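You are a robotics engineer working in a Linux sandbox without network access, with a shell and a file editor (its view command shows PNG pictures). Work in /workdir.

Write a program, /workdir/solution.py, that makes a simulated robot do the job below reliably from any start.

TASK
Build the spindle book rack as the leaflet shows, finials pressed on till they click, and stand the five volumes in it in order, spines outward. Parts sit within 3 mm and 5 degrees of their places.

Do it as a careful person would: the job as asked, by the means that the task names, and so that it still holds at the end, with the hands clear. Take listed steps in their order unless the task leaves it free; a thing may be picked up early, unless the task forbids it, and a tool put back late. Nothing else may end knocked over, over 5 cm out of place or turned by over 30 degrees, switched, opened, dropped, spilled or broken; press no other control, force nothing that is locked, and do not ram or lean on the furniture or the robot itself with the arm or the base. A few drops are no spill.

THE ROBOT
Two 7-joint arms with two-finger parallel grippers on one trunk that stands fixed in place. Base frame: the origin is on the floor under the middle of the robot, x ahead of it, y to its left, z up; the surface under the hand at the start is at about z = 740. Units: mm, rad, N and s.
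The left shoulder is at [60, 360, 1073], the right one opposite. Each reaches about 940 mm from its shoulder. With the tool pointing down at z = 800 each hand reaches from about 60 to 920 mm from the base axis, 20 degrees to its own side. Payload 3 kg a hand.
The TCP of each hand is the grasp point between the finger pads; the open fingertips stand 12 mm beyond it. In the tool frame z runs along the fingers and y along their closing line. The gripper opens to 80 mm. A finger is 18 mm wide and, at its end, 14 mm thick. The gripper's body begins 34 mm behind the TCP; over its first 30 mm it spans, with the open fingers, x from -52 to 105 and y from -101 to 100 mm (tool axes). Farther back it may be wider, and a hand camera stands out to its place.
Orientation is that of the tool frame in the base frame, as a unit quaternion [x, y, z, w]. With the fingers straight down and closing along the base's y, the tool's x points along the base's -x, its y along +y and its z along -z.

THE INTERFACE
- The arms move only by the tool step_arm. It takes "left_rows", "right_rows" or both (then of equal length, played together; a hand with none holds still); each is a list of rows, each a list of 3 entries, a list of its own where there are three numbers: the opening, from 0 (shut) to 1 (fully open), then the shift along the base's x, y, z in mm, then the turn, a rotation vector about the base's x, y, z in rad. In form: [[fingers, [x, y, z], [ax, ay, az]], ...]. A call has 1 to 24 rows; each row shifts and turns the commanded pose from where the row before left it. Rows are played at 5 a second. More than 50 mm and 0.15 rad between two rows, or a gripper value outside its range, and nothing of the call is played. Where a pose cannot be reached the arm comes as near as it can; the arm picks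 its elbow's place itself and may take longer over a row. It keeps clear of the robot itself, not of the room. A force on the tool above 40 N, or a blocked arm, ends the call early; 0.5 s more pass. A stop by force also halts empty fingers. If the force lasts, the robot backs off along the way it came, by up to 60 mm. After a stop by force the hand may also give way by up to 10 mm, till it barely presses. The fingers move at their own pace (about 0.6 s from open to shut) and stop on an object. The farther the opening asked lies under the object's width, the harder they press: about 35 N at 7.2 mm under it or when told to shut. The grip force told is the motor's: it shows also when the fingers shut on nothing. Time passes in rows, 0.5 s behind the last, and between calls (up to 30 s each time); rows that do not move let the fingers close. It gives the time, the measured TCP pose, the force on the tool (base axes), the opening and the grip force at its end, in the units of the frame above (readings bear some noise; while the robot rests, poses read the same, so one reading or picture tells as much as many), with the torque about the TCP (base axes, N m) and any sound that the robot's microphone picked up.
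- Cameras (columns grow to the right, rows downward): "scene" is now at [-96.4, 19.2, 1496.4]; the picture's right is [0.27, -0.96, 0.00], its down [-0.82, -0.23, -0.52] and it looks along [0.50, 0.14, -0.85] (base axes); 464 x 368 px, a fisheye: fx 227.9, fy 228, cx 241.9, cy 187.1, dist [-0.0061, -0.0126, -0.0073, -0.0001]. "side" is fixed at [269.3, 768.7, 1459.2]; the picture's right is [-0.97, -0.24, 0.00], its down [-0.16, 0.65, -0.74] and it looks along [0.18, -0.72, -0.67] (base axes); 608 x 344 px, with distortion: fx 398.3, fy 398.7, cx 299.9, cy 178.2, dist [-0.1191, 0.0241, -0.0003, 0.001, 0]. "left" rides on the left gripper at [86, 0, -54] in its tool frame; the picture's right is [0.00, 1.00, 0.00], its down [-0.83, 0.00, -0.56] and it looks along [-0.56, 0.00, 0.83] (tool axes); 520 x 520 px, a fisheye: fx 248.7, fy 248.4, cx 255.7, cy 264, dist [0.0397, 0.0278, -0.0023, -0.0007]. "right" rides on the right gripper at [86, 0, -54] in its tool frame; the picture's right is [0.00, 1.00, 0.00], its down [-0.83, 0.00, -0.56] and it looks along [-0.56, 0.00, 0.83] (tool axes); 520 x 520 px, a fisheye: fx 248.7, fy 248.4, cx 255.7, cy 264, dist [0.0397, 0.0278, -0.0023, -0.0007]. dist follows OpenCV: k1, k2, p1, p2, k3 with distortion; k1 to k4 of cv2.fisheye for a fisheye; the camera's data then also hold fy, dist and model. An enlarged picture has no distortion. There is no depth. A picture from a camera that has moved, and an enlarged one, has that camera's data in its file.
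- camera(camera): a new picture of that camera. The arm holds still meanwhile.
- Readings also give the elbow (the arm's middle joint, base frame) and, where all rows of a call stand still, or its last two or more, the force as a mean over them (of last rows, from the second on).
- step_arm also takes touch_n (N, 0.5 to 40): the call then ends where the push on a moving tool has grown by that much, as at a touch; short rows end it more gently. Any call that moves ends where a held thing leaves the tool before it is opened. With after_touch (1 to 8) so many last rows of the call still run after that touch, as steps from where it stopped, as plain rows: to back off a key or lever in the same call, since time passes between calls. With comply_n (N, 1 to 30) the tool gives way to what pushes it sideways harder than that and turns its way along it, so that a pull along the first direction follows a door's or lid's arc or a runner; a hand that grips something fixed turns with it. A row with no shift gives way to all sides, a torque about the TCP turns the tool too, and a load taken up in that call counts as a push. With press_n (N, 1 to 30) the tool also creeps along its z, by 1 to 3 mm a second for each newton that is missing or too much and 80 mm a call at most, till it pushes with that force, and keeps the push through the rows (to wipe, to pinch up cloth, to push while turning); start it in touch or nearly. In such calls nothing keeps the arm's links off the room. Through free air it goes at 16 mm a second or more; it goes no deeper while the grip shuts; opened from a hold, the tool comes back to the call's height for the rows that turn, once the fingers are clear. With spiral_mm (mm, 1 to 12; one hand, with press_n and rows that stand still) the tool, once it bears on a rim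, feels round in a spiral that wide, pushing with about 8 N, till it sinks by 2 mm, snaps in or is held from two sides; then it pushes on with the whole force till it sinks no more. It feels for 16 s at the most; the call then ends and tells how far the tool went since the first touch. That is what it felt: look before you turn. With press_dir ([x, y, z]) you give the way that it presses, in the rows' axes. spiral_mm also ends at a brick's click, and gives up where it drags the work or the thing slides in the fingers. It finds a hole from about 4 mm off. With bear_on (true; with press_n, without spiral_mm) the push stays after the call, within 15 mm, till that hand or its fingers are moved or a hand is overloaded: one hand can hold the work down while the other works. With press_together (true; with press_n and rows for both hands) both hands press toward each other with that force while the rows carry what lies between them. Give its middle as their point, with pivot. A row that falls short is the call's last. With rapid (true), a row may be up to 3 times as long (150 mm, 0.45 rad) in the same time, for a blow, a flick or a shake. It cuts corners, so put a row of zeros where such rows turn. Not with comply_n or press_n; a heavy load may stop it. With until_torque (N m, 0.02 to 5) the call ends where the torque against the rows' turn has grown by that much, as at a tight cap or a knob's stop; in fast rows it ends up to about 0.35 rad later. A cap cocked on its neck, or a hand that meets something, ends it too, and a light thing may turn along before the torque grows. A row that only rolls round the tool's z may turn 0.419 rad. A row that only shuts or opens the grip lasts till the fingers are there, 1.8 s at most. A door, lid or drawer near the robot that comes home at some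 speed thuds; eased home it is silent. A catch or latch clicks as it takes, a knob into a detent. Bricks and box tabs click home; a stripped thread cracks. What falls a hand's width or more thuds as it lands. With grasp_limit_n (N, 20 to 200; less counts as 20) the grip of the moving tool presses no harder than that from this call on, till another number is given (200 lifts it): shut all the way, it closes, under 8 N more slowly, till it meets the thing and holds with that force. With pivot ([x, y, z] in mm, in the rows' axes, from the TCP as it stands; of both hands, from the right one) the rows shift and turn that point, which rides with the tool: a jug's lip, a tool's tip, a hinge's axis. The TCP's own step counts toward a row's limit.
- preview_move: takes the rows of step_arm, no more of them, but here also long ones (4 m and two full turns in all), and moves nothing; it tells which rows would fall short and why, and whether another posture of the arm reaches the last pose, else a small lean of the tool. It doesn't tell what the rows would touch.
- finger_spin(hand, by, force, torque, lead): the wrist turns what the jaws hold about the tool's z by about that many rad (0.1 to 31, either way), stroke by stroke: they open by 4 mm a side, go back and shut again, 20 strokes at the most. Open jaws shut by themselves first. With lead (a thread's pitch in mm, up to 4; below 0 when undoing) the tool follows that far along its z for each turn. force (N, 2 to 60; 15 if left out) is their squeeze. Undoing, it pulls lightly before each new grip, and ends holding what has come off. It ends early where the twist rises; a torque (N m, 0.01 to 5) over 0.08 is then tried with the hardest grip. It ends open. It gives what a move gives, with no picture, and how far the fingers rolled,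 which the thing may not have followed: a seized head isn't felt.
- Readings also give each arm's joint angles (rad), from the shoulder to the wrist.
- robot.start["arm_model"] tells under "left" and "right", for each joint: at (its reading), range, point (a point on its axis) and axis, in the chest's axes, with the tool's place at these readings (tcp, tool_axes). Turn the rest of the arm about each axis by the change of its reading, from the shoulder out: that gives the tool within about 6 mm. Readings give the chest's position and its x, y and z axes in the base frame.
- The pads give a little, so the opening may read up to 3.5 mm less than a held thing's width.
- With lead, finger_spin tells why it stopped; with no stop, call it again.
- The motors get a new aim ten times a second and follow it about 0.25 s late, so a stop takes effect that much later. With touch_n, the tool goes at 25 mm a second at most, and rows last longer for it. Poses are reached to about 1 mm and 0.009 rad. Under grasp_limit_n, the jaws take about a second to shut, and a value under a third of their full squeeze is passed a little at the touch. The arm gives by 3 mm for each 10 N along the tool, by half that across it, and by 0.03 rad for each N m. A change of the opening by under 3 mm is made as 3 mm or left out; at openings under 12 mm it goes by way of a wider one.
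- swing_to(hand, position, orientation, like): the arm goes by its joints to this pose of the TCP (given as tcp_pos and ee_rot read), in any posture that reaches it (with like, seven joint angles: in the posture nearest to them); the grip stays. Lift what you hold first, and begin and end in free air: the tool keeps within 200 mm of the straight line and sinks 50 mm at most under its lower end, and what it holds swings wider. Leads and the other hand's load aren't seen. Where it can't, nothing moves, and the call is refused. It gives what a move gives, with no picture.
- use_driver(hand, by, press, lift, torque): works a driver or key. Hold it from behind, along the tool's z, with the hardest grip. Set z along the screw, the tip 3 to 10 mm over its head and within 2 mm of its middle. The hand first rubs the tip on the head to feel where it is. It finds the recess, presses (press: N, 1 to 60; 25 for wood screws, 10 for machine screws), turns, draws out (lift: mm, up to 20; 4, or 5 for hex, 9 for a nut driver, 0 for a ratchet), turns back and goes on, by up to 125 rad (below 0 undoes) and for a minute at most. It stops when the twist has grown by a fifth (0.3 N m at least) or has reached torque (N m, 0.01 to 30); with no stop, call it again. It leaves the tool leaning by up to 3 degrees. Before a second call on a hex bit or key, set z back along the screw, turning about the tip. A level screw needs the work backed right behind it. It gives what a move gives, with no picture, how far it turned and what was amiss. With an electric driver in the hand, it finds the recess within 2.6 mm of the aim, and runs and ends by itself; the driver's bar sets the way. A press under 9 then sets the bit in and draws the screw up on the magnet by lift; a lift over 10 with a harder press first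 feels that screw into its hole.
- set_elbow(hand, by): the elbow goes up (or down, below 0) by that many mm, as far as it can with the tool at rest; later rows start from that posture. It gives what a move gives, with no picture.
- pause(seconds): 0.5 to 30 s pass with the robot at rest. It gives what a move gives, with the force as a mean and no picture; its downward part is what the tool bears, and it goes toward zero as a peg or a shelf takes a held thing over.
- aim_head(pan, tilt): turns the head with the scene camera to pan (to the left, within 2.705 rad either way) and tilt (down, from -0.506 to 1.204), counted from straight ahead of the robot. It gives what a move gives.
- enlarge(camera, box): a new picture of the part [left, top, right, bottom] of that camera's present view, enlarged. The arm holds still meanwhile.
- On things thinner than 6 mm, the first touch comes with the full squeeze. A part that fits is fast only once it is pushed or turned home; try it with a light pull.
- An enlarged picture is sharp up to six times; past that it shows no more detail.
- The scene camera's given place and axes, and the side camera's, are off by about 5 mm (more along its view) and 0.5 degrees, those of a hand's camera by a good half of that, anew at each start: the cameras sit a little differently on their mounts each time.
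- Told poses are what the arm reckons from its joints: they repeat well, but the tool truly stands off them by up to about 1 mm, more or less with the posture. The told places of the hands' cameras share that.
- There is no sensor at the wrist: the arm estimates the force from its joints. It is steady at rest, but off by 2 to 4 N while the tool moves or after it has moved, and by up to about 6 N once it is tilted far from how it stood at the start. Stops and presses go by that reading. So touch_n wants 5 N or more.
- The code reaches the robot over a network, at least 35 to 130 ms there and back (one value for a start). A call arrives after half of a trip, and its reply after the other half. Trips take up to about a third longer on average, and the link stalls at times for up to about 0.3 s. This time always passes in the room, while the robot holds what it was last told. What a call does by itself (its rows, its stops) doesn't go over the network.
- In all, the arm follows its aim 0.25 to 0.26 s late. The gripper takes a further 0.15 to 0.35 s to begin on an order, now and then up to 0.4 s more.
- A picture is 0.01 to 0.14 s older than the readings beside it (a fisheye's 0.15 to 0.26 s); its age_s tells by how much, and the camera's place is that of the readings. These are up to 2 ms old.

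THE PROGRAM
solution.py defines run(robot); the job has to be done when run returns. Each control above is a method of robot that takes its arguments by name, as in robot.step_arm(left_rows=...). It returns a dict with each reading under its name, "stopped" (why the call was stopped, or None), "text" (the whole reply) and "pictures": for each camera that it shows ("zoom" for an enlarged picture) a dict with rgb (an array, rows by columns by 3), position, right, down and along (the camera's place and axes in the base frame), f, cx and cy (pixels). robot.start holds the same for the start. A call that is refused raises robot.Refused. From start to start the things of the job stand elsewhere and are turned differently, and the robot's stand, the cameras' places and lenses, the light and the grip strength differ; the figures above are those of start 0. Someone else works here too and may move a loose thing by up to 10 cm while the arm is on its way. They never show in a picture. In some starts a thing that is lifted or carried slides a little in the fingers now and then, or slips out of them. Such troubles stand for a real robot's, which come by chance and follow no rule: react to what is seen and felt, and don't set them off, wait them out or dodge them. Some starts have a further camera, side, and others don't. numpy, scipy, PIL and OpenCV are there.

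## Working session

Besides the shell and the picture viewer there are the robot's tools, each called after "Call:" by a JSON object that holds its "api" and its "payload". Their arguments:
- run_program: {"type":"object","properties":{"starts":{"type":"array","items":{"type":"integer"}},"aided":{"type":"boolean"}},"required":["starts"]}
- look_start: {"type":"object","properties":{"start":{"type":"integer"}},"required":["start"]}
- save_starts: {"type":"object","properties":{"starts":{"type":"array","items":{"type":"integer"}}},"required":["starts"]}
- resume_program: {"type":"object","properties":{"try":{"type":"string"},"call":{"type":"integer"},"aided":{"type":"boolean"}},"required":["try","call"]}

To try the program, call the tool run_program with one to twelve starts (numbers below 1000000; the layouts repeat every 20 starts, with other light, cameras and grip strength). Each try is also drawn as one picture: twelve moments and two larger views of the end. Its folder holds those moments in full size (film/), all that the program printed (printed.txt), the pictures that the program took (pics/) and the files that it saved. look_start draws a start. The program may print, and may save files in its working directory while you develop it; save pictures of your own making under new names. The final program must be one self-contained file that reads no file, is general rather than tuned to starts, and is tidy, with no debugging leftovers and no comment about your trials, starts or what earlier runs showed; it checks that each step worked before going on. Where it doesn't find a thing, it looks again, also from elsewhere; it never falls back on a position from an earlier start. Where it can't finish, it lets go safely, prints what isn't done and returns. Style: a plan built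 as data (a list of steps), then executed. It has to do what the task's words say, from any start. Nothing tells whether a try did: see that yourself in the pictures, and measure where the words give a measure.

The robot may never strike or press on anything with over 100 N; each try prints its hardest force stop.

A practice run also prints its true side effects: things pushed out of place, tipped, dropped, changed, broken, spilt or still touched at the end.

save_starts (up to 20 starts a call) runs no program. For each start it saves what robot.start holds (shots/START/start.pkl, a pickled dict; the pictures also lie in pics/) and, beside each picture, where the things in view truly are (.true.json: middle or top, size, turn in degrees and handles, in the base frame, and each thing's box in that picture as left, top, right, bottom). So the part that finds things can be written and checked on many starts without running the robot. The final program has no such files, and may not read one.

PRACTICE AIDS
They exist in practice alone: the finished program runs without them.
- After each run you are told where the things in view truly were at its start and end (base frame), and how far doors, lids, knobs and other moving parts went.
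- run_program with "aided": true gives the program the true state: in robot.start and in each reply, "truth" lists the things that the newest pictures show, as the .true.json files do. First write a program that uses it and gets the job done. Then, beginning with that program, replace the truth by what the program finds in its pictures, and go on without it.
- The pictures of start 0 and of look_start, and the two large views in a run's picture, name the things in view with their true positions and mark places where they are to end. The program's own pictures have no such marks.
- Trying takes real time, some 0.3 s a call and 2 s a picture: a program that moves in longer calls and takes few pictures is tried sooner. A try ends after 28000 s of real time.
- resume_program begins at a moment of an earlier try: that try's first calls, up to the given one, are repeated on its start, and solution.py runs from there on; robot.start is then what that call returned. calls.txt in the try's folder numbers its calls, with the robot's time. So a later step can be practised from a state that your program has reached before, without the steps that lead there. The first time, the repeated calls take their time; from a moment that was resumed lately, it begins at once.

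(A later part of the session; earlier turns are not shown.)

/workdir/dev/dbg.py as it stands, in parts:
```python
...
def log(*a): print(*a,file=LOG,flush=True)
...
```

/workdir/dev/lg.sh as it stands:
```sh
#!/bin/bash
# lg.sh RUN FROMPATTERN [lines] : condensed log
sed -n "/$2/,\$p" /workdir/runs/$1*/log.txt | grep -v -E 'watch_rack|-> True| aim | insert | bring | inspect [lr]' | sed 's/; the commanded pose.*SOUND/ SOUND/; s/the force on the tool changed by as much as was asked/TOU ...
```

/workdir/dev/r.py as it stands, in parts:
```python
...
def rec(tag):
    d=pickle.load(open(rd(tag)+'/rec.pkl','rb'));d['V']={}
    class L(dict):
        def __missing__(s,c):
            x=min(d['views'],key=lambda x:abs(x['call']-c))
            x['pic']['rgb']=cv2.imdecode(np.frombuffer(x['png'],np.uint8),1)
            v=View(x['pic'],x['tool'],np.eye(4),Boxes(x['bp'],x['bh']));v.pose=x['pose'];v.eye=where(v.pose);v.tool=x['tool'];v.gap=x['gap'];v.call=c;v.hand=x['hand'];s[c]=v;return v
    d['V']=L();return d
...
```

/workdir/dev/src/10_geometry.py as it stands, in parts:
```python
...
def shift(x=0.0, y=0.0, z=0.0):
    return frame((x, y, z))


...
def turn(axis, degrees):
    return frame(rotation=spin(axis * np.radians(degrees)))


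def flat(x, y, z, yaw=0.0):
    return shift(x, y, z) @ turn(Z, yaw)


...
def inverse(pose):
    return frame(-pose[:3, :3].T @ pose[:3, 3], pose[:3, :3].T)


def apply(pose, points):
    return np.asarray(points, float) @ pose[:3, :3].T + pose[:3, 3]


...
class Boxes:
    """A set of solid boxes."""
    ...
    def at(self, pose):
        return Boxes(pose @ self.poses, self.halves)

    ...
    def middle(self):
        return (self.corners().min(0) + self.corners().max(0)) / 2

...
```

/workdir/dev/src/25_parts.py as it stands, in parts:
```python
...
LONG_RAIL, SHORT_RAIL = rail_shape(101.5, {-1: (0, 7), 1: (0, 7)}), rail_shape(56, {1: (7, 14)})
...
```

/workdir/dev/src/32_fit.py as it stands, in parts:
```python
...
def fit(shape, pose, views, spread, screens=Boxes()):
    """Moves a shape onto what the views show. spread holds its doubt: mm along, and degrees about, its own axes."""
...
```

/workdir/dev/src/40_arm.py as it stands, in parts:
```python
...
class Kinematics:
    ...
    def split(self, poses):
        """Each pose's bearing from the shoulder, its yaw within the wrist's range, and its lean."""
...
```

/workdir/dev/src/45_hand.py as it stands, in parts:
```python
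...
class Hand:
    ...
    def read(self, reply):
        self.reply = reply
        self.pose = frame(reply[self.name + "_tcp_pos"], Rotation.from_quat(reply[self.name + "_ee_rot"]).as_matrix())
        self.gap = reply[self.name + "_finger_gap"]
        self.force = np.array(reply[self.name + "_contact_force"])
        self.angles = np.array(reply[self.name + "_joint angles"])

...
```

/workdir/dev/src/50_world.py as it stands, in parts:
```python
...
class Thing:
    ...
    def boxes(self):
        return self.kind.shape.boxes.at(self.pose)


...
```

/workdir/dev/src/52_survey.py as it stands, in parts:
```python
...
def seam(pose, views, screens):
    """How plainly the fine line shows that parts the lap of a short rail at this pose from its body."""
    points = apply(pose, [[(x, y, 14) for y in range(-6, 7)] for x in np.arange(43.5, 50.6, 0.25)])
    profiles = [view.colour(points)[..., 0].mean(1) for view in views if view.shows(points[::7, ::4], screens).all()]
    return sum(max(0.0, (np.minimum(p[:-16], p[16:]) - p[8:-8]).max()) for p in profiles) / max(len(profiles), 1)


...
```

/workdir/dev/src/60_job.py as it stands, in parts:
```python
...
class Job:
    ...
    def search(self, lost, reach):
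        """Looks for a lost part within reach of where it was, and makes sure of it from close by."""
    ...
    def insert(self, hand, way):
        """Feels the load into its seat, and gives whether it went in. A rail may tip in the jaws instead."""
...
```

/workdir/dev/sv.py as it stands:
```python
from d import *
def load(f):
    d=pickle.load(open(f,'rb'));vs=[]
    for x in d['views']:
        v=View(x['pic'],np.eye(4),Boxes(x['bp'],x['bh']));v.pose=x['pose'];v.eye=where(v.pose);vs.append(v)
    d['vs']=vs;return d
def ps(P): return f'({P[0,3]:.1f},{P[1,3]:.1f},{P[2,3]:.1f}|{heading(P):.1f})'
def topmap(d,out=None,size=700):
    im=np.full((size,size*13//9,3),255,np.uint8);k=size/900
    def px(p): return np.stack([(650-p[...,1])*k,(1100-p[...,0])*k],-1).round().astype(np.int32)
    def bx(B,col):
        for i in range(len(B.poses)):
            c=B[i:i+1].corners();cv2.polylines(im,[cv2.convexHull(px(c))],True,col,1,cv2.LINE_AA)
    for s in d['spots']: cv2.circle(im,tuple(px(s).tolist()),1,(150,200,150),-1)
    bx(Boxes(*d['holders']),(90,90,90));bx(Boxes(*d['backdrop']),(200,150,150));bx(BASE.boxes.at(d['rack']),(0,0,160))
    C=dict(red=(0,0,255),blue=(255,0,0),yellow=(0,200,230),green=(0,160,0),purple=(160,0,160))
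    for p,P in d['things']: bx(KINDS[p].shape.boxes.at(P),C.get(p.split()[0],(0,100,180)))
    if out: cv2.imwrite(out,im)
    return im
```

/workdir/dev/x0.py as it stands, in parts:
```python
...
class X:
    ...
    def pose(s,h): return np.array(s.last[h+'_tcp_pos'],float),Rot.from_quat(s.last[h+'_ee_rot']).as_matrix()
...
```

View /workdir/tmp/o.png

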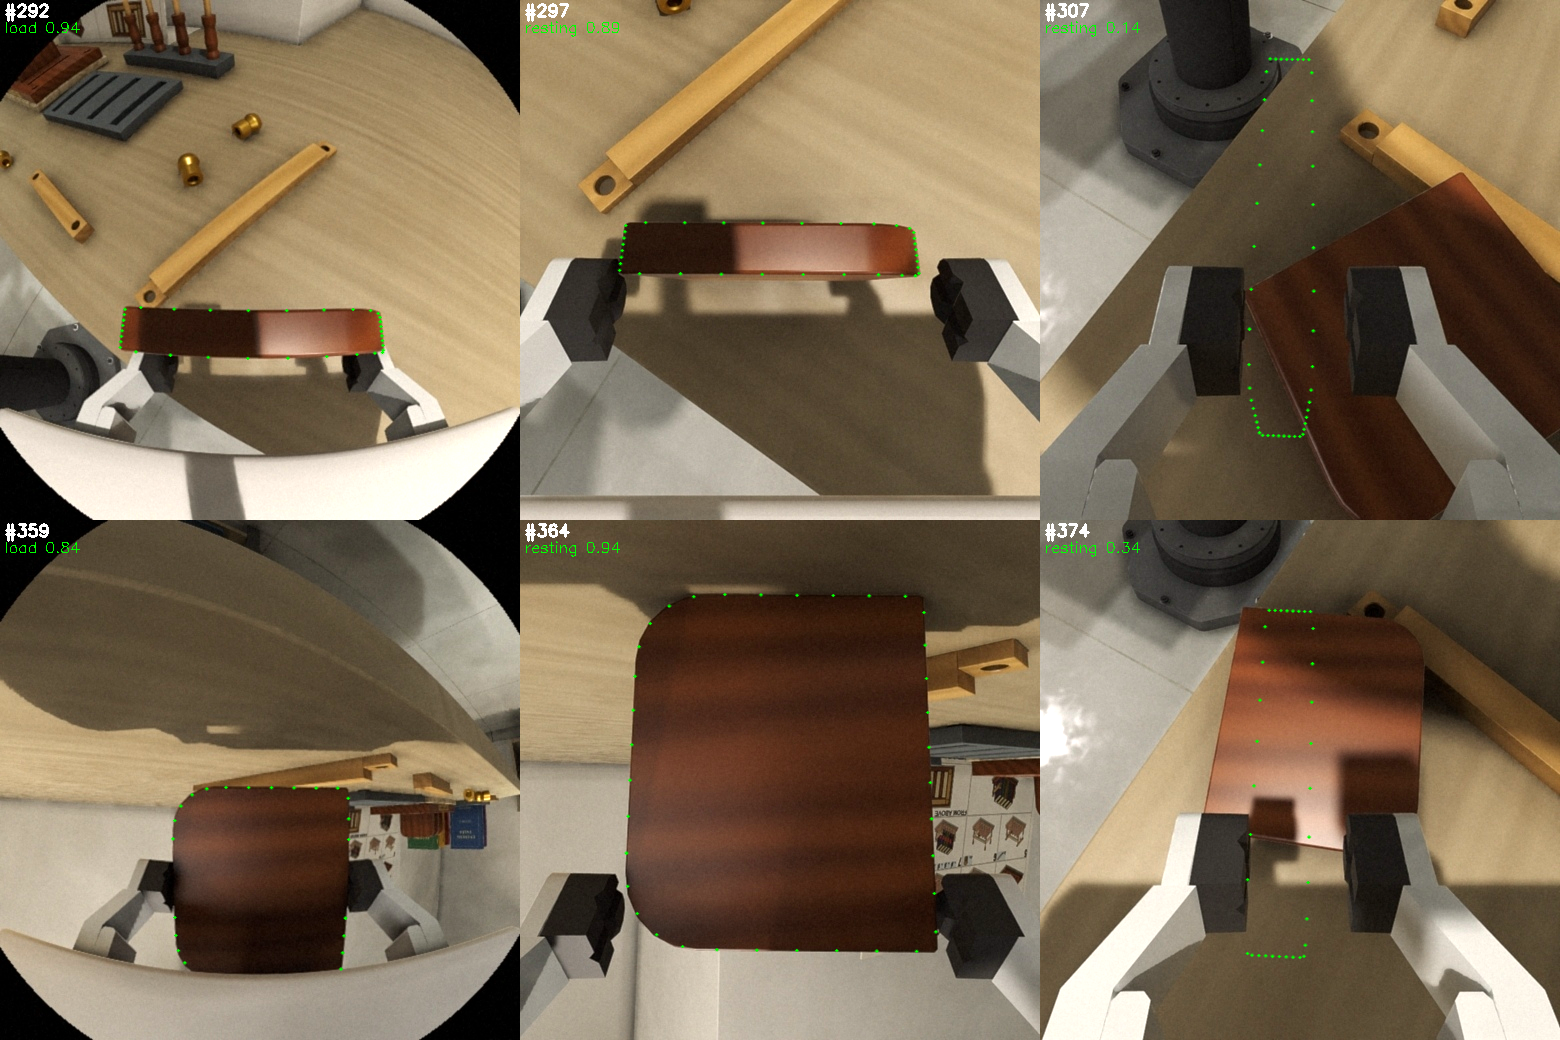

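```bash
cd /workdir && dev/lg.sh 046_start246 'install right rail' 95 170 | grep -v 'load @' ; dev/lg.sh 046_start247 'install right rail' 120 170 | grep -v 'load @'
```

```text
#469 install right rail
 #469 grasp short rail(381.2,151.6,740.0|-84.9) Way[left c10.3 [383.0, 132.0, 756.0] yaw-85 lean[0.0, 15.0] rel0.0]
  resting @475 s0.87 d[-1.8, 1.4, 0.1] r[0.0, 0.0, 0.1]
  -> None gap17.5 
   re_rack @484 s0.56 d[0.2, -2.7, -0.8] r[0.0, 0.0, -0.2] T[1.6, -0.7, 0.8] y-1 t0
  -> Way[left c2.0 [563.0, -41.0, 848.0] yaw-0 lean[0.0, 15.0] rel1]  
  re_rack @494 s0.52 d[0.1, -0.4, -0.0] r[0.0, 0.0, 0.2] T[1.8, -0.2, 0.0] y-1 t0
  re_rack @497 s0.53 d[-0.1, 0.3, -0.3] r[0.0, 0.0, -0.1] T[1.8, -0.6, 0.3] y-1 t0
  re_rack @500 s0.52 d[0.2, -0.2, -0.2] r[0.0, 0.0, 0.0] T[1.7, -0.4, 0.2] y-1 t0
   #506 OFF left d[-1.0, 0.5, 4.3] r[0.0, 0.5, 0.0] q [0.33, 0.64, 0.38, 1.65, -0.08, 1.09, 0.69] plan [0.64, 0.59, 0.01, 1.66, 0.15, 1.1, 0.55] time_s: 824.4 left_tcp_po
  re_rack @508 s0.51 d[-0.1, -0.1, -0.1] r[0.0, 0.0, -0.2] T[1.6, -0.3, 0.1] y-1 t0
  inspect @508 s0.62 d[0.5, -0.1, 6.2] r[0.9, 0.7, 0.7] T[1.5, 0.2, 4.1] y0 t5
  -> (0.5,-0.1,6.2|0.7)  
 #508 press right rail
   re_rack @518 s0.68 d[1.2, 0.0, -0.8] r[0.0, 0.0, -0.2] T[1.5, 0.9, 0.8] y-0 t0
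   re_rack @520 s0.67 d[0.2, 0.2, -0.7] r[0.0, 0.0, 0.0] T[1.4, 0.7, 0.7] y-0 t0
   inspect @520 s0.68 d[0.7, 0.2, 3.6] r[2.0, -3.0, 0.4] T[1.6, 1.2, 4.7] y1 t5
   -> (0.7,0.2,3.6|0.3)  
   #522 step_arm {'touch_n': 12} STOP stopped in row 13 (right hand): TOUCH SOUND None 
   re_rack @525 s0.68 d[-0.1, 0.1, -0.5] r[0.0, 0.0, -0.2] T[1.2, 0.6, 0.5] y-0 t0
   inspect @525 s0.71 d[0.4, -1.0, 4.5] r[-0.6, -2.3, 0.4] T[1.6, 0.1, 4.5] y1 t5
   -> (0.4,-1.0,4.5|0.4)  
  -> (0.4,-1.0,4.5|0.4)  
 !! the right rail does not sit right
#525 recover 0
#526 install right rail
 #526 grasp short rail(539.8,-43.0,835.9|-0.4) Way[right c3.6 [539.0, -43.0, 850.0] yaw-0 lean[-1.0, -2.0] rel0.0]
  resting @532 s0.71 d[-0.5, 0.7, -0.2] r[0.0, 0.0, 179.8]
  !! the short rail lies otherwise than it did
 !! the short rail lies otherwise than it did
#532 recover 1
#532 install right rail
 #532 grasp short rail(539.3,-42.3,835.7|179.4) Way[right c5.0 [539.0, -42.0, 850.0] yaw179 lean[1.0, 2.0] rel0.0]
  resting @539 s0.70 d[-1.8, -0.3, -0.2] r[-0.0, -0.0, -179.9]
  !! the short rail lies otherwise than it did
 !! the short rail lies otherwise than it did
#539 recover 2
#539 install right rail
 #539 grasp short rail(541.1,-42.1,835.6|-0.5) Way[right c3.9 [541.0, -42.0, 850.0] yaw-0 lean[-1.0, -2.0] rel0.0]
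   #541 lift_elbow right (538.7,-41.7,890.5|-0.3) q [-0.2, 0.5, 0.8] -> [-0.0, 0.4, 0.6] plan [0.6, 0.3, -0.0] 0.1
   #544 swing_back right (539.2,-41.6,952.8|-0.3) q [-0.1, 0.3, 0.7] -> [0.6, 0.2, 0.0] plan [0.6, 0.2, -0.0] 0.4
  resting @550 s0.72 d[-1.7, 0.1, 0.2] r[0.0, 0.0, 179.9]
  !! the short rail lies otherwise than it did
 !! the short rail lies otherwise than it did
#550 recover 3
#550 install right rail
 #550 grasp short rail(539.4,-42.0,835.7|179.4) Way[right c5.1 [539.0, -42.0, 850.0] yaw179 lean[1.0, 2.0] rel0.0]
  resting @557 s0.76 d[-2.4, 0.1, -0.7] r[-0.0, -0.0, -179.9]
  !! the short rail lies otherwise than it did
 !! the short rail lies otherwise than it did
#557 recover 4
#557 install right rail
 #557 grasp short rail(541.8,-42.1,835.1|-0.5) Way[right c3.9 [541.0, -42.0, 850.0] yaw-1 lean[-1.0, -2.0] rel0.0]
  resting @564 s0.71 d[-1.6, -0.1, 0.1] r[-0.0, 0.0, -0.2]
  -> None gap17.5 
   re_rack @571 s0.65 d[-0.7, -0.8, -0.7] r[0.0, 0.0, -0.2] T[2.0, -0.1, 0.7] y-0 t0
  -> Way[right c1.8 [540.0, -42.0, 847.0] yaw-1 lean[-0.0, -0.0] rel1]  
  re_rack @581 s0.58 d[0.7, -0.1, -1.0] r[0.0, 0.0, 0.2] T[1.7, -0.1, 1.0] y-0 t0
  re_rack @584 s0.58 d[0.1, -0.1, -0.9] r[0.0, 0.0, 0.0] T[1.6, 0.0, 0.9] y-0 t0
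  re_rack @592 s0.63 d[-0.2, 0.0, -0.3] r[0.0, 0.0, -0.0] T[1.8, 0.0, 0.3] y-0 t0
  inspect @592 s0.70 d[0.4, -0.4, -0.3] r[0.1, 0.2, 0.4] T[1.2, -0.5, 0.3] y-0 t0
  -> (0.4,-0.4,-0.3|0.4)  
#592 install back left finial
 #592 grasp finial(347.4,-172.9,749.0|4.7) Way[right c8.4 [367.0, -171.0, 756.0] yaw5 lean[-0.0, 48.0] rel0.0]
  resting @598 s0.78 d[0.1, 0.9, 2.0] r[-2.3, 0.0, 0.1]
  resting @598 s0.78 d[-0.0, 1.1, -0.4] r[2.2, 0.0, -0.1]
  resting @598 s0.38 d[1.3, 2.2, 25.1] r[162.1, 0.0, -8.5]
  _finial @598 s0.78 d[-0.0, 1.1, -0.4] r[2.2, 0.0, -0.1]
  -> None gap17.9 
   re_rack @608 s0.70 d[-0.1, 0.5, -1.1] r[0.0, 0.0, -0.3] T[1.4, -0.1, 1.1] y0 t0
  -> Way[right c4.6 [592.0, 158.0, 866.0] yaw29 lean[0.0, -39.0] rel0]  
  ure_pin @618 s0.78 d[-0.3, 0.1, -0.1] r[0.0, 0.0, 0.0]
  ure_pin @621 s0.78 d[0.0, -0.0, 0.0] r[0.0, 0.0, 0.0]
 #621 push_on right Way[right c4.6 [592.0, 158.0, 866.0] yaw29 lean[0.0, -39.0] rel0]
   #624 step_arm {'touch_n': 28} STOP None SOUND snap heard: snap
   #626 OFF right d[7.2, -0.8, 6.6] r[0.3, 0.7, -0.2] q [1.13, 0.71, -0.4, 1.87, -0.08, -0.04, 0.49] plan [0.86, 0.66, -0.18, 1.78, -0.96, 0.06, 1.19] time_s: 998.9 left_
  re_rack @628 s0.74 d[0.2, 0.3, -1.4] r[0.0, 0.0, -0.3] T[1.6, -0.5, 1.4] y0 t0
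#480 install right rail
 #480 grasp short rail(549.9,-326.2,740.0|9.4) Way[right c3.0 [550.0, -326.0, 754.0] yaw9 lean[0.0, 0.0] rel0.0]
  resting @486 s0.90 d[0.5, 0.2, -0.5] r[0.0, 0.0, -0.1]
  -> None gap17.3 
   re_rack @495 s0.61 d[0.7, -0.6, -0.6] r[0.0, 0.0, -0.0] T[0.8, 0.9, 0.6] y0 t0
  -> Way[right c1.8 [493.0, -37.0, 847.0] yaw-1 lean[0.0, 0.0] rel1]  
  re_rack @505 s0.53 d[-0.3, 0.2, -0.4] r[0.0, 0.0, -0.0] T[1.0, 0.7, 0.4] y0 t0
  re_rack @508 s0.52 d[0.1, -0.0, -0.4] r[0.0, 0.0, 0.0] T[1.0, 0.7, 0.4] y0 t0
  re_rack @516 s0.53 d[0.1, -0.1, -0.2] r[0.0, 0.0, 0.1] T[1.0, 0.8, 0.2] y-0 t0
  inspect @516 s0.65 d[-0.7, 0.0, 5.7] r[1.8, -0.4, 0.1] T[0.8, 0.3, 4.2] y1 t6
  -> (-0.7,0.0,5.7|0.0)  
 #516 press right rail
   re_rack @522 s0.64 d[0.4, 0.2, -0.3] r[0.0, 0.0, -0.1] T[0.8, 1.2, 0.3] y0 t0
   re_rack @524 s0.64 d[0.2, 0.3, -0.1] r[0.0, 0.0, 0.0] T[0.7, 0.9, 0.1] y0 t0
   inspect @524 s0.68 d[-0.1, -0.1, 3.9] r[2.3, -1.9, 0.6] T[0.7, 0.4, 4.1] y1 t6
   -> (-0.1,-0.1,3.9|0.6)  
   #526 step_arm {'touch_n': 12} STOP stopped in row 13 (right hand): TOUCH SOUND None 
   re_rack @529 s0.65 d[0.3, -0.1, -0.1] r[0.0, 0.0, 0.0] T[0.5, 1.0, 0.1] y0 t0
   inspect @529 s0.69 d[-0.3, -0.8, 3.3] r[-0.1, -2.3, 0.3] T[0.3, 0.5, 4.1] y1 t7
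   -> (-0.3,-0.8,3.3|0.3)  
  -> (-0.3,-0.8,3.3|0.3)  
 !! the right rail does not sit right
#529 recover 0
#531 install right rail
 #531 grasp short rail(492.4,-38.3,835.1|-0.7) Way[right c3.4 [492.0, -38.0, 850.0] yaw-1 lean[-0.0, -2.0] rel0.0]
  resting @537 s0.67 d[-0.9, -0.1, 0.6] r[0.0, 0.0, 179.9]
  !! the short rail lies otherwise than it did
 !! the short rail lies otherwise than it did
#537 recover 1
#537 install right rail
 #537 grasp short rail(491.5,-38.3,835.7|179.1) Way[right c4.6 [491.0, -38.0, 850.0] yaw179 lean[0.0, 2.0] rel0.0]
  resting @544 s0.74 d[-2.3, -0.2, -0.6] r[-0.0, -0.0, -179.6]
  !! the short rail lies otherwise than it did
 !! the short rail lies otherwise than it did
#544 recover 2
#544 install right rail
 #544 grasp short rail(493.8,-38.2,835.2|-0.5) Way[right c3.4 [493.0, -38.0, 850.0] yaw-0 lean[-0.0, -2.0] rel0.0]
  resting @551 s0.67 d[-2.0, -0.2, 0.5] r[0.0, 0.0, 179.6]
  !! the short rail lies otherwise than it did
 !! the short rail lies otherwise than it did
#551 recover 3
#551 install right rail
 #551 grasp short rail(491.8,-38.4,835.7|179.1) Way[right c4.5 [491.0, -38.0, 850.0] yaw179 lean[0.0, 2.0] rel0.0]
  resting @558 s0.73 d[-2.0, -0.4, -0.6] r[-0.0, -0.0, -179.7]
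  !! the short rail lies otherwise than it did
 !! the short rail lies otherwise than it did
#558 recover 4
#558 install right rail
 #558 grasp short rail(493.8,-38.1,835.1|-0.6) Way[right c3.5 [493.0, -38.0, 850.0] yaw-1 lean[-0.0, -2.0] rel0.0]
  resting @565 s0.64 d[-1.0, -0.0, 0.2] r[-0.0, 0.0, -0.2]
  -> None gap17.5 
   re_rack @572 s0.60 d[-0.3, -0.1, -0.7] r[0.0, 0.0, -0.1] T[0.6, 0.8, 0.7] y0 t0
  -> Way[right c1.8 [493.0, -38.0, 847.0] yaw-1 lean[0.0, 0.0] rel1]  
  re_rack @582 s0.52 d[-0.2, -0.0, -0.3] r[0.0, 0.0, 0.1] T[0.9, 0.8, 0.3] y0 t0
  re_rack @585 s0.52 d[0.1, -0.0, -0.3] r[0.0, 0.0, 0.0] T[0.9, 0.8, 0.3] y0 t0
  re_rack @593 s0.53 d[-0.1, 0.4, -0.1] r[0.0, 0.0, 0.0] T[1.0, 0.4, 0.1] y-0 t0
  inspect @593 s0.64 d[-0.8, 0.3, 6.2] r[2.5, -0.4, 0.3] T[0.8, -0.1, 4.1] y1 t5
  -> (-0.8,0.3,6.2|0.3)  
 #593 press right rail
   re_rack @599 s0.64 d[0.7, 0.3, -0.3] r[0.0, 0.0, -0.1] T[0.8, 1.2, 0.3] y0 t0
   re_rack @601 s0.65 d[0.1, 0.3, -0.2] r[0.0, 0.0, 0.0] T[0.7, 0.9, 0.2] y0 t0
   inspect @601 s0.69 d[-0.2, -0.4, 4.4] r[1.3, -1.8, 0.8] T[0.6, 0.4, 4.2] y1 t5
   -> (-0.2,-0.4,4.4|0.7)  
   #603 step_arm {'touch_n': 12} STOP stopped in row 12 (right hand): TOUCH SOUND None 
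   re_rack @606 s0.66 d[0.4, 0.1, 0.0] r[0.0, 0.0, 0.0] T[0.4, 0.9, -0.0] y-0 t0
   inspect @606 s0.72 d[-0.3, -1.1, 4.7] r[0.5, -0.7, 0.8] T[0.2, 0.4, 4.0] y1 t6
   -> (-0.3,-1.1,4.7|0.8)  
  -> (-0.3,-1.1,4.7|0.8)  
 !! the right rail does not sit right
#606 recover 5
#607 install right rail
 #607 grasp short rail(492.5,-38.4,836.7|-0.1) Way[right c3.4 [492.0, -39.0, 851.0] yaw-0 lean[1.0, -1.0] rel0.0]
  resting @613 s0.62 d[-0.6, 0.7, 0.4] r[-0.0, -0.0, -0.7]
  -> None gap17.3 
   re_rack @620 s0.59 d[-0.1, -0.2, -0.7] r[0.0, 0.0, -0.1] T[0.6, 0.8, 0.7] y0 t0
  -> Way[right c1.8 [493.0, -37.0, 847.0] yaw-1 lean[0.0, -0.0] rel1]  
  re_rack @630 s0.50 d[-0.2, -0.1, -0.3] r[0.0, 0.0, -0.1] T[0.7, 0.9, 0.3] y0 t0
  re_rack @633 s0.49 d[-0.0, 0.1, -0.3] r[0.0, 0.0, -0.0] T[0.7, 0.8, 0.3] y0 t0
  re_rack @641 s0.55 d[0.0, 0.2, -0.2] r[0.0, 0.0, 0.2] T[1.0, 0.6, 0.2] y-0 t0
  inspect @641 s0.61 d[0.6, 0.6, -0.1] r[-0.0, 0.0, -0.3] T[1.8, 0.1, 0.2] y-0 t0
  -> (0.6,0.6,-0.1|-0.3)  
#641 install back left finial
 #641 grasp finial(358.5,-320.4,749.0|98.5) Way[right c8.1 [356.0, -301.0, 756.0] yaw99 lean[0.0, 48.0] rel0.0]
  resting @647 s0.78 d[0.0, -1.5, 0.8] r[-3.8, -0.0, 0.2]
  resting @647 s0.78 d[-0.0, -0.7, -0.1] r[-1.6, 0.0, 0.1]
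  resting @647 s0.38 d[0.2, 1.6, 3.1] r[28.8, 0.0, -1.5]
  _finial @647 s0.78 d[-0.0, -0.7, -0.1] r[-1.6, 0.0, 0.1]
  -> None gap18.1 
   #653 step_arm {} STOP stopped in row 22 (right hand): the held thing left the tool SOUND thud heard: thud
stopped in row 22 (right han
  !! the right hand was stopped on its way
 !! the right hand was stopped on its way
#653 recover 0
 #654 search finial(339.9,-171.6,903.4|80.8) 110
  #671 find_fallen (.,.)
   -> M(255.1,-215.4,748.2|-143.4) s0.59t94 M(384.0,-132.2,746.5|0.3) s0.55t8 M(272.5,-204.0,738.0|-0.2) s0.50t7  
  search @688 s0.41 d[-2.2, 0.1, -0.3] r[1.4, -1.4, -0.0]
  search @704 s0.34 d[0.8, 0.7, -5.2] r[3.7, -5.6, -0.0]
  search @721 s0.26 d[1.6, 1.2, 0.1] r[4.7, -7.8, 0.0]
 #721 look_round
   #751 lift_elbow right (158.9,-719.8,1019.6|105.3) q [-0.5, -0.6, -0.7] -> [-0.9, -0.5, -0.4] plan [-1.3, -0.5, 0.0] 0.3
#768 install back left finial
```

```bash
cd /workdir && sed -n '/^#480 install right/,/#516 press/p' runs/046_start247/log.txt | cut -c1-170; python3 dev/r.py 046_start247 508 512 516n 529n 589 593n
```

```text
#480 install right rail
 #480 grasp short rail(549.9,-326.2,740.0|9.4) Way[right c3.0 [550.0, -326.0, 754.0] yaw9 lean[0.0, 0.0] rel0.0]
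  resting @486 s0.90 d[0.5, 0.2, -0.5] r[0.0, 0.0, -0.1]
  -> None gap17.3 
 #490 bring right right rail
  #493 watch_rack right
   load @495 s0.74 d[-0.3, 0.1, 0.3] r[0.0, 0.2, 0.2] T[1.5, 0.6, 0.0] y-0 t0
   re_rack @495 s0.61 d[0.7, -0.6, -0.6] r[0.0, 0.0, -0.0] T[0.8, 0.9, 0.6] y0 t0
   -> True  
  -> Way[right c1.8 [493.0, -37.0, 847.0] yaw-1 lean[0.0, 0.0] rel1]  
 #495 aim right right rail Way[right c1.8 [493.0, -37.0, 847.0] yaw-1 lean[0.0, 0.0] rel1]
  load @499 s0.78 d[0.3, -0.0, 0.0] r[0.0, -0.1, -0.1] T[0.9, 0.3, 0.6] y0 t1
  load @502 s0.75 d[-0.2, 0.0, 0.2] r[-0.0, 0.1, 0.1] T[1.4, 0.6, 0.5] y-0 t0
  load @505 s0.73 d[0.4, -0.1, -0.3] r[0.0, -0.2, -0.1] T[0.8, 0.3, 0.3] y0 t0
  re_rack @505 s0.53 d[-0.3, 0.2, -0.4] r[0.0, 0.0, -0.0] T[1.0, 0.7, 0.4] y0 t0
  load @508 s0.74 d[-0.2, 0.1, 0.2] r[0.0, 0.1, -0.1] T[1.0, 0.2, -0.0] y0 t0
  re_rack @508 s0.52 d[0.1, -0.0, -0.4] r[0.0, 0.0, 0.0] T[1.0, 0.7, 0.4] y0 t0
 #508 insert right Way[right c1.8 [493.0, -37.0, 847.0] yaw-1 lean[0.0, 0.0] rel1]
  load @512 s0.59 d[-0.3, -0.0, 0.8] r[-0.0, -2.1, -0.2] T[1.8, 0.6, -0.3] y0 t3
  -> True F[-1.7, -2.0, 6.9] gap17.3 
 #514 inspect right right rail
  re_rack @516 s0.53 d[0.1, -0.1, -0.2] r[0.0, 0.0, 0.1] T[1.0, 0.8, 0.2] y-0 t0
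  inspect @516 s0.65 d[-0.7, 0.0, 5.7] r[1.8, -0.4, 0.1] T[0.8, 0.3, 4.2] y1 t6
  -> (-0.7,0.0,5.7|0.0)  
 #516 press right rail
```

View /workdir/tmp/o.png

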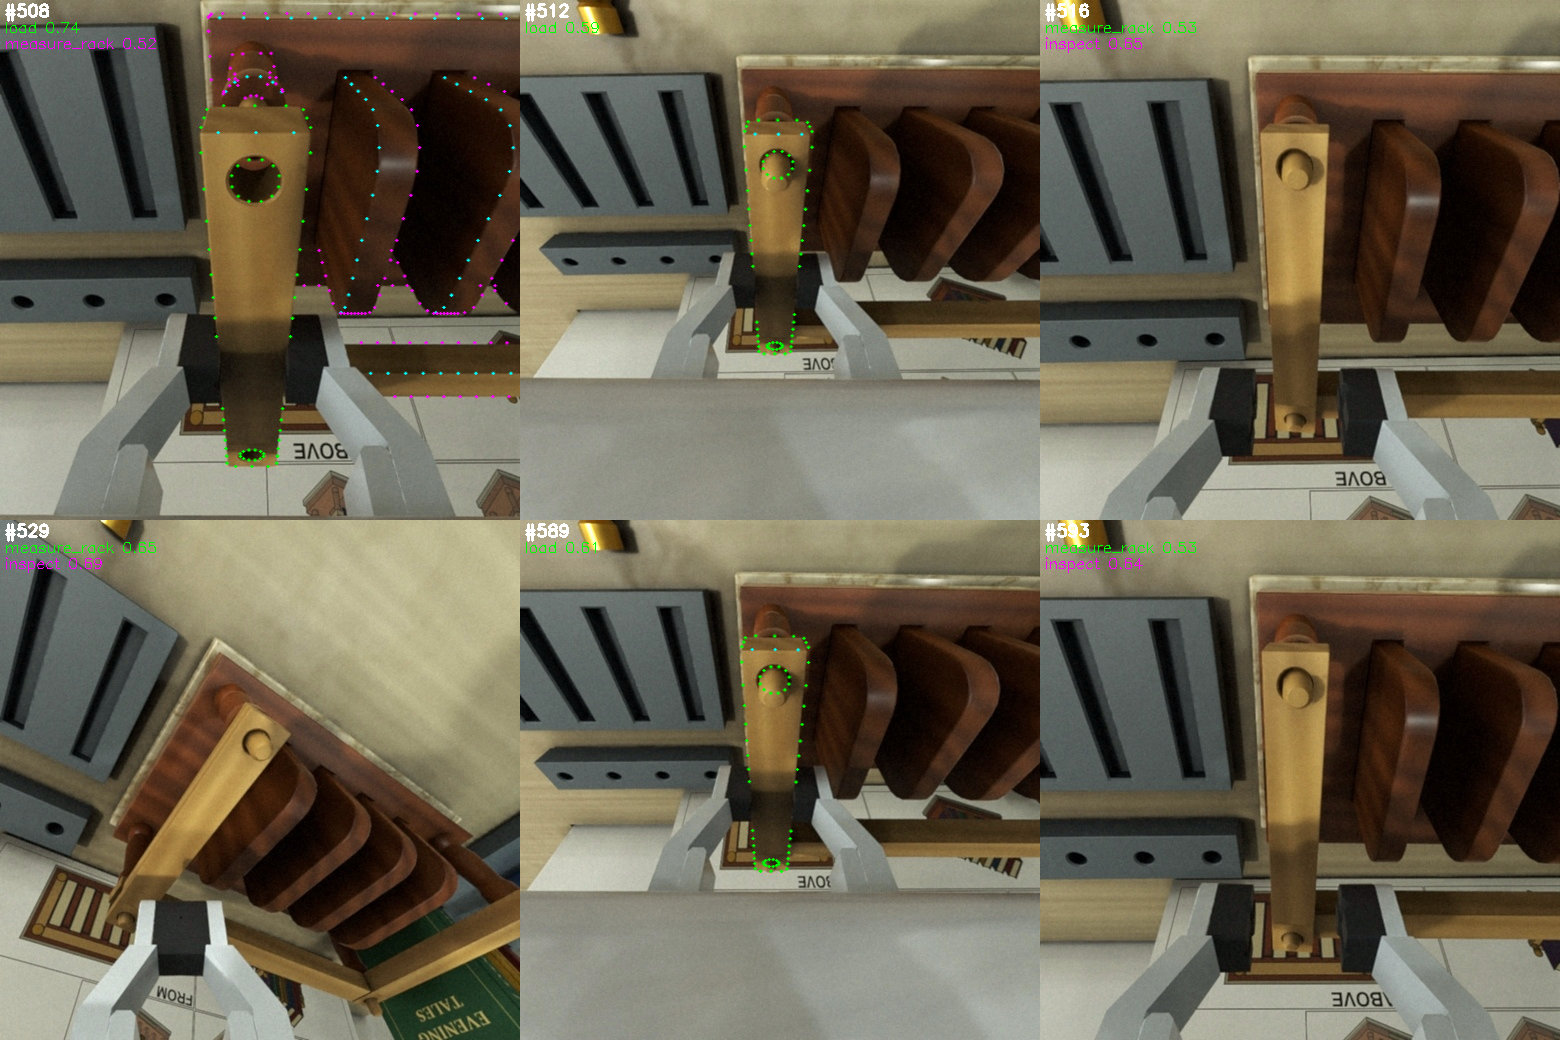

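```bash
cd /workdir && dev/lg.sh 046_start245 'install left rail' 24 170 | grep -v 'load @'; cat > /tmp/a.py <<'E'
import sys,re;sys.path.insert(0,'/workdir/dev')
from r import *
for run in sorted(glob.glob('/workdir/runs/046*')+glob.glob('/workdir/runs/044*')):
    L=open(run+'/log.txt').read().split('\n');d=rec(run.split('/')[-1]);out=[]
    for i,l in enumerate(L):
        m=re.search(r'grasp short rail\(([-\d.]+),([-\d.]+),([-\d.]+)\|([-\d.]+)\)',l)
        if m:
            x,y,z,yaw=map(float,m.groups())
            r=next((k for k in L[i+1:i+5] if 'resting @' in k),None)
            if not r:continue
            c=int(re.search(r'@(\d+)',r).group(1));v=[d['V'][c]]
            P=flat(x,y,z,yaw);res=[]
            for T in (np.eye(4),turn(Z,180)):
                mid=shift(*SHORT_RAIL.boxes.at(P).middle());rest=inverse(mid)@P@T
                f=fit(SHORT_RAIL.at(rest),mid,v,(3,3,.5,0,0,2));res.append((f.support,seam(f.pose@rest,v,Boxes())))
            near=apply(inverse(P),v[0].eye)[0]>0
            out.append(f"z{z:.0f}{'N' if near else 'F'} {res[0][0]-res[1][0]:+.2f} {res[0][1]:.3f}/{res[1][1]:.3f}")
    print(run[-3:],' | '.join(out))
E
python3 /tmp/a.py
```

```text
#421 install left rail
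 #421 grasp short rail(524.8,-153.2,740.0|-176.7) Way[left c5.5 [545.0, -152.0, 754.0] yaw-177 lean[0.0, 0.0] rel0.0]
  resting @428 s0.82 d[-1.9, -1.0, -0.5] r[0.0, 0.0, 180.0]
  !! the short rail lies otherwise than it did
 !! the short rail lies otherwise than it did
#428 recover 0
#428 install left rail
 #428 grasp short rail(526.7,-152.1,739.5|3.3) Way[left c4.6 [507.0, -153.0, 754.0] yaw3 lean[0.0, -0.0] rel0.0]
   #430 lift_elbow left (545.0,-152.7,794.9|3.3) q [0.2, 1.1, 0.8] -> [0.6, 0.9, 0.3] plan [0.8, 0.8, 0.0] 0.4
  resting @436 s0.85 d[-1.7, 0.2, 0.2] r[-0.0, -0.0, -180.0]
  !! the short rail lies otherwise than it did
 !! the short rail lies otherwise than it did
#436 recover 1
#436 install left rail
 #436 grasp short rail(525.0,-152.1,739.8|-176.7) Way[left c5.5 [545.0, -151.0, 754.0] yaw-177 lean[0.0, -0.0] rel0.0]
  resting @443 s0.86 d[-1.6, 0.1, -0.5] r[0.0, 0.0, -0.0]
  -> None gap17.2 
   re_rack @453 s0.59 d[1.1, -0.6, -0.3] r[0.0, 0.0, 0.2] T[1.3, 0.9, 0.3] y-0 t0
  -> Way[left c2.1 [675.0, 155.0, 848.0] yaw0 lean[-0.0, -0.0] rel1]  
  re_rack @463 s0.57 d[0.3, 0.8, -0.3] r[0.0, 0.0, 0.4] T[0.3, 0.0, 0.3] y-1 t0
200 
201 z740N +0.02 0.035/0.000 | z740F +0.01 0.094/0.000
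202 z740F +0.01 0.170/0.013 | z740F +0.02 0.000/0.002
203 z740F +0.04 0.174/0.013 | z740F +0.02 0.089/0.000
204 z740N -0.02 0.286/0.000 | z740N +0.05 0.411/0.000
206 z740N +0.01 0.210/0.008 | z740N +0.02 0.175/0.008
208 
209 z740N +0.01 0.000/0.013 | z740N +0.02 0.408/0.004 | z740F -0.02 0.006/0.000 | z739N +0.04 0.231/0.005
211 
212 z740F +0.03 0.198/0.000 | z740F +0.04 0.132/0.000
215 z740N +0.03 0.148/0.000
216 z740F +0.04 0.045/0.012 | z740F -0.00 0.218/0.000 | z740N -0.04 0.002/0.017 | z740F +0.04 0.046/0.006
200 z740F +0.04 0.171/0.013 | z740F +0.04 0.005/0.000
203 z740F +0.02 0.188/0.000 | z740F +0.03 0.058/0.000
208 
211 
215 z740N +0.02 0.195/0.000 | z740F +0.04 0.007/0.007 | z740F +0.01 0.114/0.003
216 z740F +0.03 0.057/0.000 | z740F +0.00 0.173/0.000 | z740F +0.03 0.080/0.002
240 z740F +0.02 0.085/0.000 | z740F +0.01 0.059/0.000
241 z740N +0.01 0.263/0.000 | z740F +0.01 0.233/0.010 | z739F +0.00 0.150/0.009
242 z740F +0.03 0.133/0.008 | z740F +0.04 0.083/0.006
245 z740F -0.01 0.013/0.014 | z740F -0.05 0.000/0.229 | z740F +0.04 0.128/0.021 | z740F +0.04 0.001/0.000
246 z740N +0.00 0.090/0.002 | z740F -0.00 0.248/0.002 | z836F +0.01 0.000/0.000 | z836F +0.01 0.000/0.463 | z836F -0.02 0.000/0.000 | z836F -0.00 0.105/0.435 | z835F -0.01 0.000/0.000
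247 z740F +0.04 0.000/0.014 | z740F +0.05 0.018/0.001 | z835F +0.04 0.000/0.000 | z836F +0.03 0.000/0.328 | z835F -0.03 0.000/0.000 | z836F +0.02 0.000/0.362 | z835F +0.03 0.000/0.000 | z837F -0.02 0.000/0.006
```

```bash
cd /workdir && cat > /tmp/a.py <<'E'
import re,glob,numpy as np
rows=[]
for run in sorted(glob.glob('/workdir/runs/046*')+glob.glob('/workdir/runs/044*')):
    L=open(run+'/log.txt').read().split('\n');last={};cur=None;fin={};ld={}
    for i,l in enumerate(L):
        m=re.search(r'inspect (left|right) (volume \d)',l)
        if m:
            r=next((k for k in L[i+1:i+5] if k.strip().startswith('-> (')),None)
            if r:last[m.group(2)]=[float(x) for x in re.search(r'\(([-\d.]+),([-\d.]+),([-\d.]+)',r).groups()]
        m=re.match(r'FINAL (volume \d) \[(.*)\]',l)
        if m:fin[m.group(1)]=eval(m.group(2))
    o=[]
    for k in last:
        if k in fin and abs(fin[k][1])<9:o.append(f"{last[k][0]:+.1f},{last[k][1]:+.1f}/{fin[k][0]:+.1f},{fin[k][1]:+.1f}");rows.append([*last[k][:2],*fin[k][:2]])
    print(run[-3:],'  '.join(o))
r=np.array(rows);print(r.mean(0),r.std(0),np.corrcoef(r.T).round(2))
E
python3 /tmp/a.py; dev/lg.sh 046_start200 'install volume 1' 40 170;  grep -A12 'install volume 1' runs/046_start200/log.txt | head -0
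```

```text
200 
201 -0.7,-1.7/-1.1,-2.6  -1.8,+1.8/-1.4,+1.1  -0.8,+0.0/-0.2,-3.0  +0.2,+0.3/+0.4,+0.7
202 -0.8,-0.9/-0.6,+0.0  +0.3,-0.9/+0.2,-0.0  -0.2,-1.1/+1.0,-0.0  -0.2,-0.5/-0.2,+1.0
203 
204 -0.7,+0.3/-0.4,-0.5  +0.8,+0.7/-0.3,+1.7  -0.9,-0.2/+0.4,-0.1  -1.7,-0.6/-0.6,+1.3
206 -0.2,+0.2/-0.5,+1.6  -2.2,+0.4/-2.7,+1.3  -0.9,+1.6/+0.1,+2.0  +0.3,+1.5/+0.9,+1.7
208 
209 +1.0,-0.6/-0.8,-0.6  +0.5,-0.2/+0.1,+0.7  +0.9,-1.3/-1.1,+0.0  +0.0,+1.0/-0.3,+1.3
211 
212 -0.2,-1.7/+0.2,+0.1  +0.4,+0.7/+0.8,+1.9  +0.2,+0.2/-1.3,+0.1  -0.0,-0.5/-0.0,-0.2
215 
216 
200 -0.5,-0.8/+0.4,-3.0  -0.2,+0.4/+1.2,+1.0  -0.9,-0.4/+2.0,-1.0  -0.5,+0.5/+0.8,+1.0
203 -0.5,-0.6/+0.7,-1.7  +0.2,+0.9/+0.4,+2.6  -0.1,+0.5/-2.7,-0.1  -0.7,+1.7/-1.0,+2.3
208 
211 
215 -0.1,-0.0/-0.6,-2.0  +1.0,+1.4/+1.2,+1.0  -1.0,-0.9/+1.0,-0.0  -0.2,+0.2/+1.8,+1.0
216 +0.0,+0.6/+1.3,+2.3  +0.1,+0.1/+0.1,+0.7  -0.9,-1.0/+1.9,-0.0  -0.9,+0.0/+0.7,+1.3
240 +0.8,+0.8/-0.6,+0.0  -0.1,+0.1/+0.2,+1.0  -2.5,+1.3/-1.0,+2.0  +0.3,+0.5/+0.8,+1.0
241 +0.7,-0.0/+0.9,-2.4  -0.8,+1.3/+0.6,+1.3  +0.1,+0.9/+2.6,+0.2  -0.6,+1.6/-0.7,+1.7
242 
245 +1.7,+0.2/-0.6,-2.0  -0.2,+1.0/-0.8,+1.0  -0.9,+0.3/+1.0,-1.0  -1.6,-1.5/-1.2,-2.0
246 +1.7,+0.7/-1.4,-1.4  -0.7,+2.0/-0.7,+2.3  -0.4,+1.0/+1.1,+1.0  -0.5,-0.7/-0.1,+0.7
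247 -0.2,+1.2/+0.5,+0.6  +0.6,+0.7/+1.3,+2.3  -0.9,-0.5/+1.1,+0.0  -0.6,+0.1/+0.9,+1.7
[-0.26666667  0.20166667  0.095       0.38166667] [0.81479377 0.89916474 1.05094006 1.39038264] [[ 1.    0.03  0.12 -0.11]
 [ 0.03  1.   -0.04  0.57]
 [ 0.12 -0.04  1.    0.08]
 [-0.11  0.57  0.08  1.  ]]
#939 install volume 1
 #939 grasp red volume(551.8,431.6,746.0|-95.2) Way[left c2.6 [552.0, 432.0, 882.0] yaw-5 lean[0.0, 0.0] rel0.0]
  resting @945 s0.95 d[-0.6, 1.5, -0.3] r[0.0, 0.0, 0.1]
  -> None gap23.9 
   load @954 s0.87 d[0.1, 0.8, 0.7] r[0.3, -0.0, -0.0] T[-1.0, 0.3, -0.4] y-0 t0
   re_rack @954 s0.66 d[0.6, -0.6, 0.0] r[0.0, 0.0, -0.4] T[1.1, 1.1, -0.0] y-0 t0
  -> Way[left c1.4 [489.0, 203.0, 910.0] yaw0 lean[-0.0, 0.0] rel1]  
  load @959 s0.78 d[0.1, 0.3, -0.8] r[-0.2, -0.2, -0.0] T[-1.4, -0.2, -0.0] y0 t0
  re_rack @959 s0.60 d[-0.4, 0.4, 0.3] r[0.0, 0.0, -0.1] T[0.9, 0.7, -0.3] y0 t0
  load @962 s0.76 d[0.2, -0.0, -0.1] r[-0.0, -0.1, -0.0] T[-1.7, 0.4, 0.9] y0 t0
  re_rack @962 s0.61 d[-0.1, -0.0, -0.0] r[0.0, 0.0, -0.0] T[1.0, 0.6, 0.0] y0 t0
  load @965 s0.77 d[0.5, 0.1, -0.0] r[0.0, -0.2, -0.0] T[-2.2, -0.1, 0.5] y0 t0
  re_rack @965 s0.62 d[0.0, 0.1, -0.2] r[0.0, 0.0, 0.1] T[0.8, 0.7, 0.2] y0 t0
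 #965 shelve left Way[left c1.4 [489.0, 203.0, 910.0] yaw0 lean[-0.0, 0.0] rel1]
  re_rack @973 s0.63 d[-0.1, -0.5, 0.2] r[0.0, 0.0, -0.0] T[1.3, 0.5, -0.2] y0 t0
  inspect @973 s0.86 d[-0.5, -0.8, -0.9] r[0.3, -0.0, 0.1] T[-2.5, 0.1, -0.2] y0 t0
  -> (-0.5,-0.8,-0.9|0.1)  
#973 install volume 2
 #973 grasp blue volume(407.4,345.4,746.0|-95.2) Way[left c4.9 [407.0, 345.0, 883.0] yaw-5 lean[-0.0, 15.0] rel0.0]
  resting @979 s0.95 d[-0.6, 0.9, 0.2] r[0.0, 0.0, 0.1]
  -> None gap23.9 
   load @988 s0.88 d[0.6, -1.6, 0.3] r[-0.5, -0.2, 0.1] T[1.5, 0.2, 0.1] y-0 t0
   re_rack @988 s0.65 d[0.2, 0.0, 0.0] r[0.0, 0.0, -0.1] T[1.3, 0.7, -0.0] y0 t0
  -> Way[left c1.4 [489.0, 164.0, 913.0] yaw-0 lean[0.0, 15.0] rel1]  
  load @993 s0.86 d[-0.5, 0.5, 0.2] r[0.2, 0.1, -0.2] T[1.3, 0.1, -0.3] y-0 t1
  re_rack @993 s0.56 d[-0.2, 0.7, 0.0] r[0.0, 0.0, 0.2] T[0.4, 0.5, -0.0] y-0 t0
  load @996 s0.86 d[-0.3, 0.1, -0.0] r[0.0, 0.1, -0.2] T[1.0, -0.1, -0.2] y-0 t0
  re_rack @996 s0.61 d[0.3, -0.1, -0.3] r[0.0, 0.0, -0.0] T[0.6, 0.8, 0.3] y-0 t0
  load @999 s0.84 d[-0.1, 0.0, -0.0] r[0.0, 0.0, 0.0] T[0.5, -0.4, 0.1] y-0 t0
  re_rack @999 s0.60 d[-0.2, 0.0, -0.4] r[0.0, 0.0, -0.0] T[0.6, 0.6, 0.4] y-0 t0
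 #999 shelve left Way[left c1.4 [489.0, 164.0, 913.0] yaw-0 lean[0.0, 15.0] rel1]
  re_rack @1007 s0.59 d[0.5, -0.1, -0.4] r[0.0, 0.0, -0.0] T[0.8, 1.1, 0.4] y0 t0
  inspect @1007 s0.86 d[-0.2, 0.4, 0.1] r[-0.1, -0.1, 0.2] T[1.1, -0.1, 0.4] y0 t0
  -> (-0.2,0.4,0.1|0.2)  
#1007 install volume 3
 #1007 grasp yellow volume(545.8,365.9,746.0|-95.2) Way[left c2.6 [546.0, 366.0, 882.0] yaw-5 lean[0.0, 0.0] rel0.0]
  resting @1013 s0.93 d[-0.4, 1.6, -0.3] r[0.0, 0.0, -0.0]
  -> None gap23.9 
   load @1022 s0.86 d[-0.9, 0.2, 0.3] r[-0.1, 0.4, -0.1] T[-0.5, -0.8, -0.4] y0 t0
   re_rack @1022 s0.65 d[0.1, -0.4, -0.1] r[0.0, 0.0, -0.1] T[1.1, 1.2, 0.1] y0 t0
```

```bash
cd /workdir && python3 - <<'E'
import json,glob
f=sorted(glob.glob('shots/0/pics/*.true.json'))[0]
for f in sorted(glob.glob('shots/0/pics/*.true.json')):
  j=json.load(open(f))
  for t in (j if isinstance(j,list) else j.get('things',[])):
    if 'volume' in t['name']:print(t)
  break
E
python3 dev/r.py 046_start200 945 965 973 979 999 1007
```

```text
{'name': 'red volume', 'centre': [553.0, 432.0, 817.0], 'size': [24.0, 100.0, 142.0], 'yaw': -95.0, 'tilt': 0, 'foot_top_z': [746.0, 888.0], 'box': [369, 170, 460, 310]}
{'name': 'blue volume', 'centre': [409.0, 346.0, 817.0], 'size': [24.0, 100.0, 142.0], 'yaw': -95.0, 'tilt': 0, 'foot_top_z': [746.0, 888.0], 'box': [287, -27, 446, 160]}
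{'name': 'yellow volume', 'centre': [547.0, 366.0, 817.0], 'size': [24.0, 100.0, 142.0], 'yaw': -95.0, 'tilt': 0, 'foot_top_z': [746.0, 888.0], 'box': [306, 161, 398, 308]}
{'name': 'green volume', 'centre': [541.0, 300.0, 817.0], 'size': [24.0, 100.0, 142.0], 'yaw': -95.0, 'tilt': 0, 'foot_top_z': [746.0, 888.0], 'box': [260, 154, 313, 304]}
```

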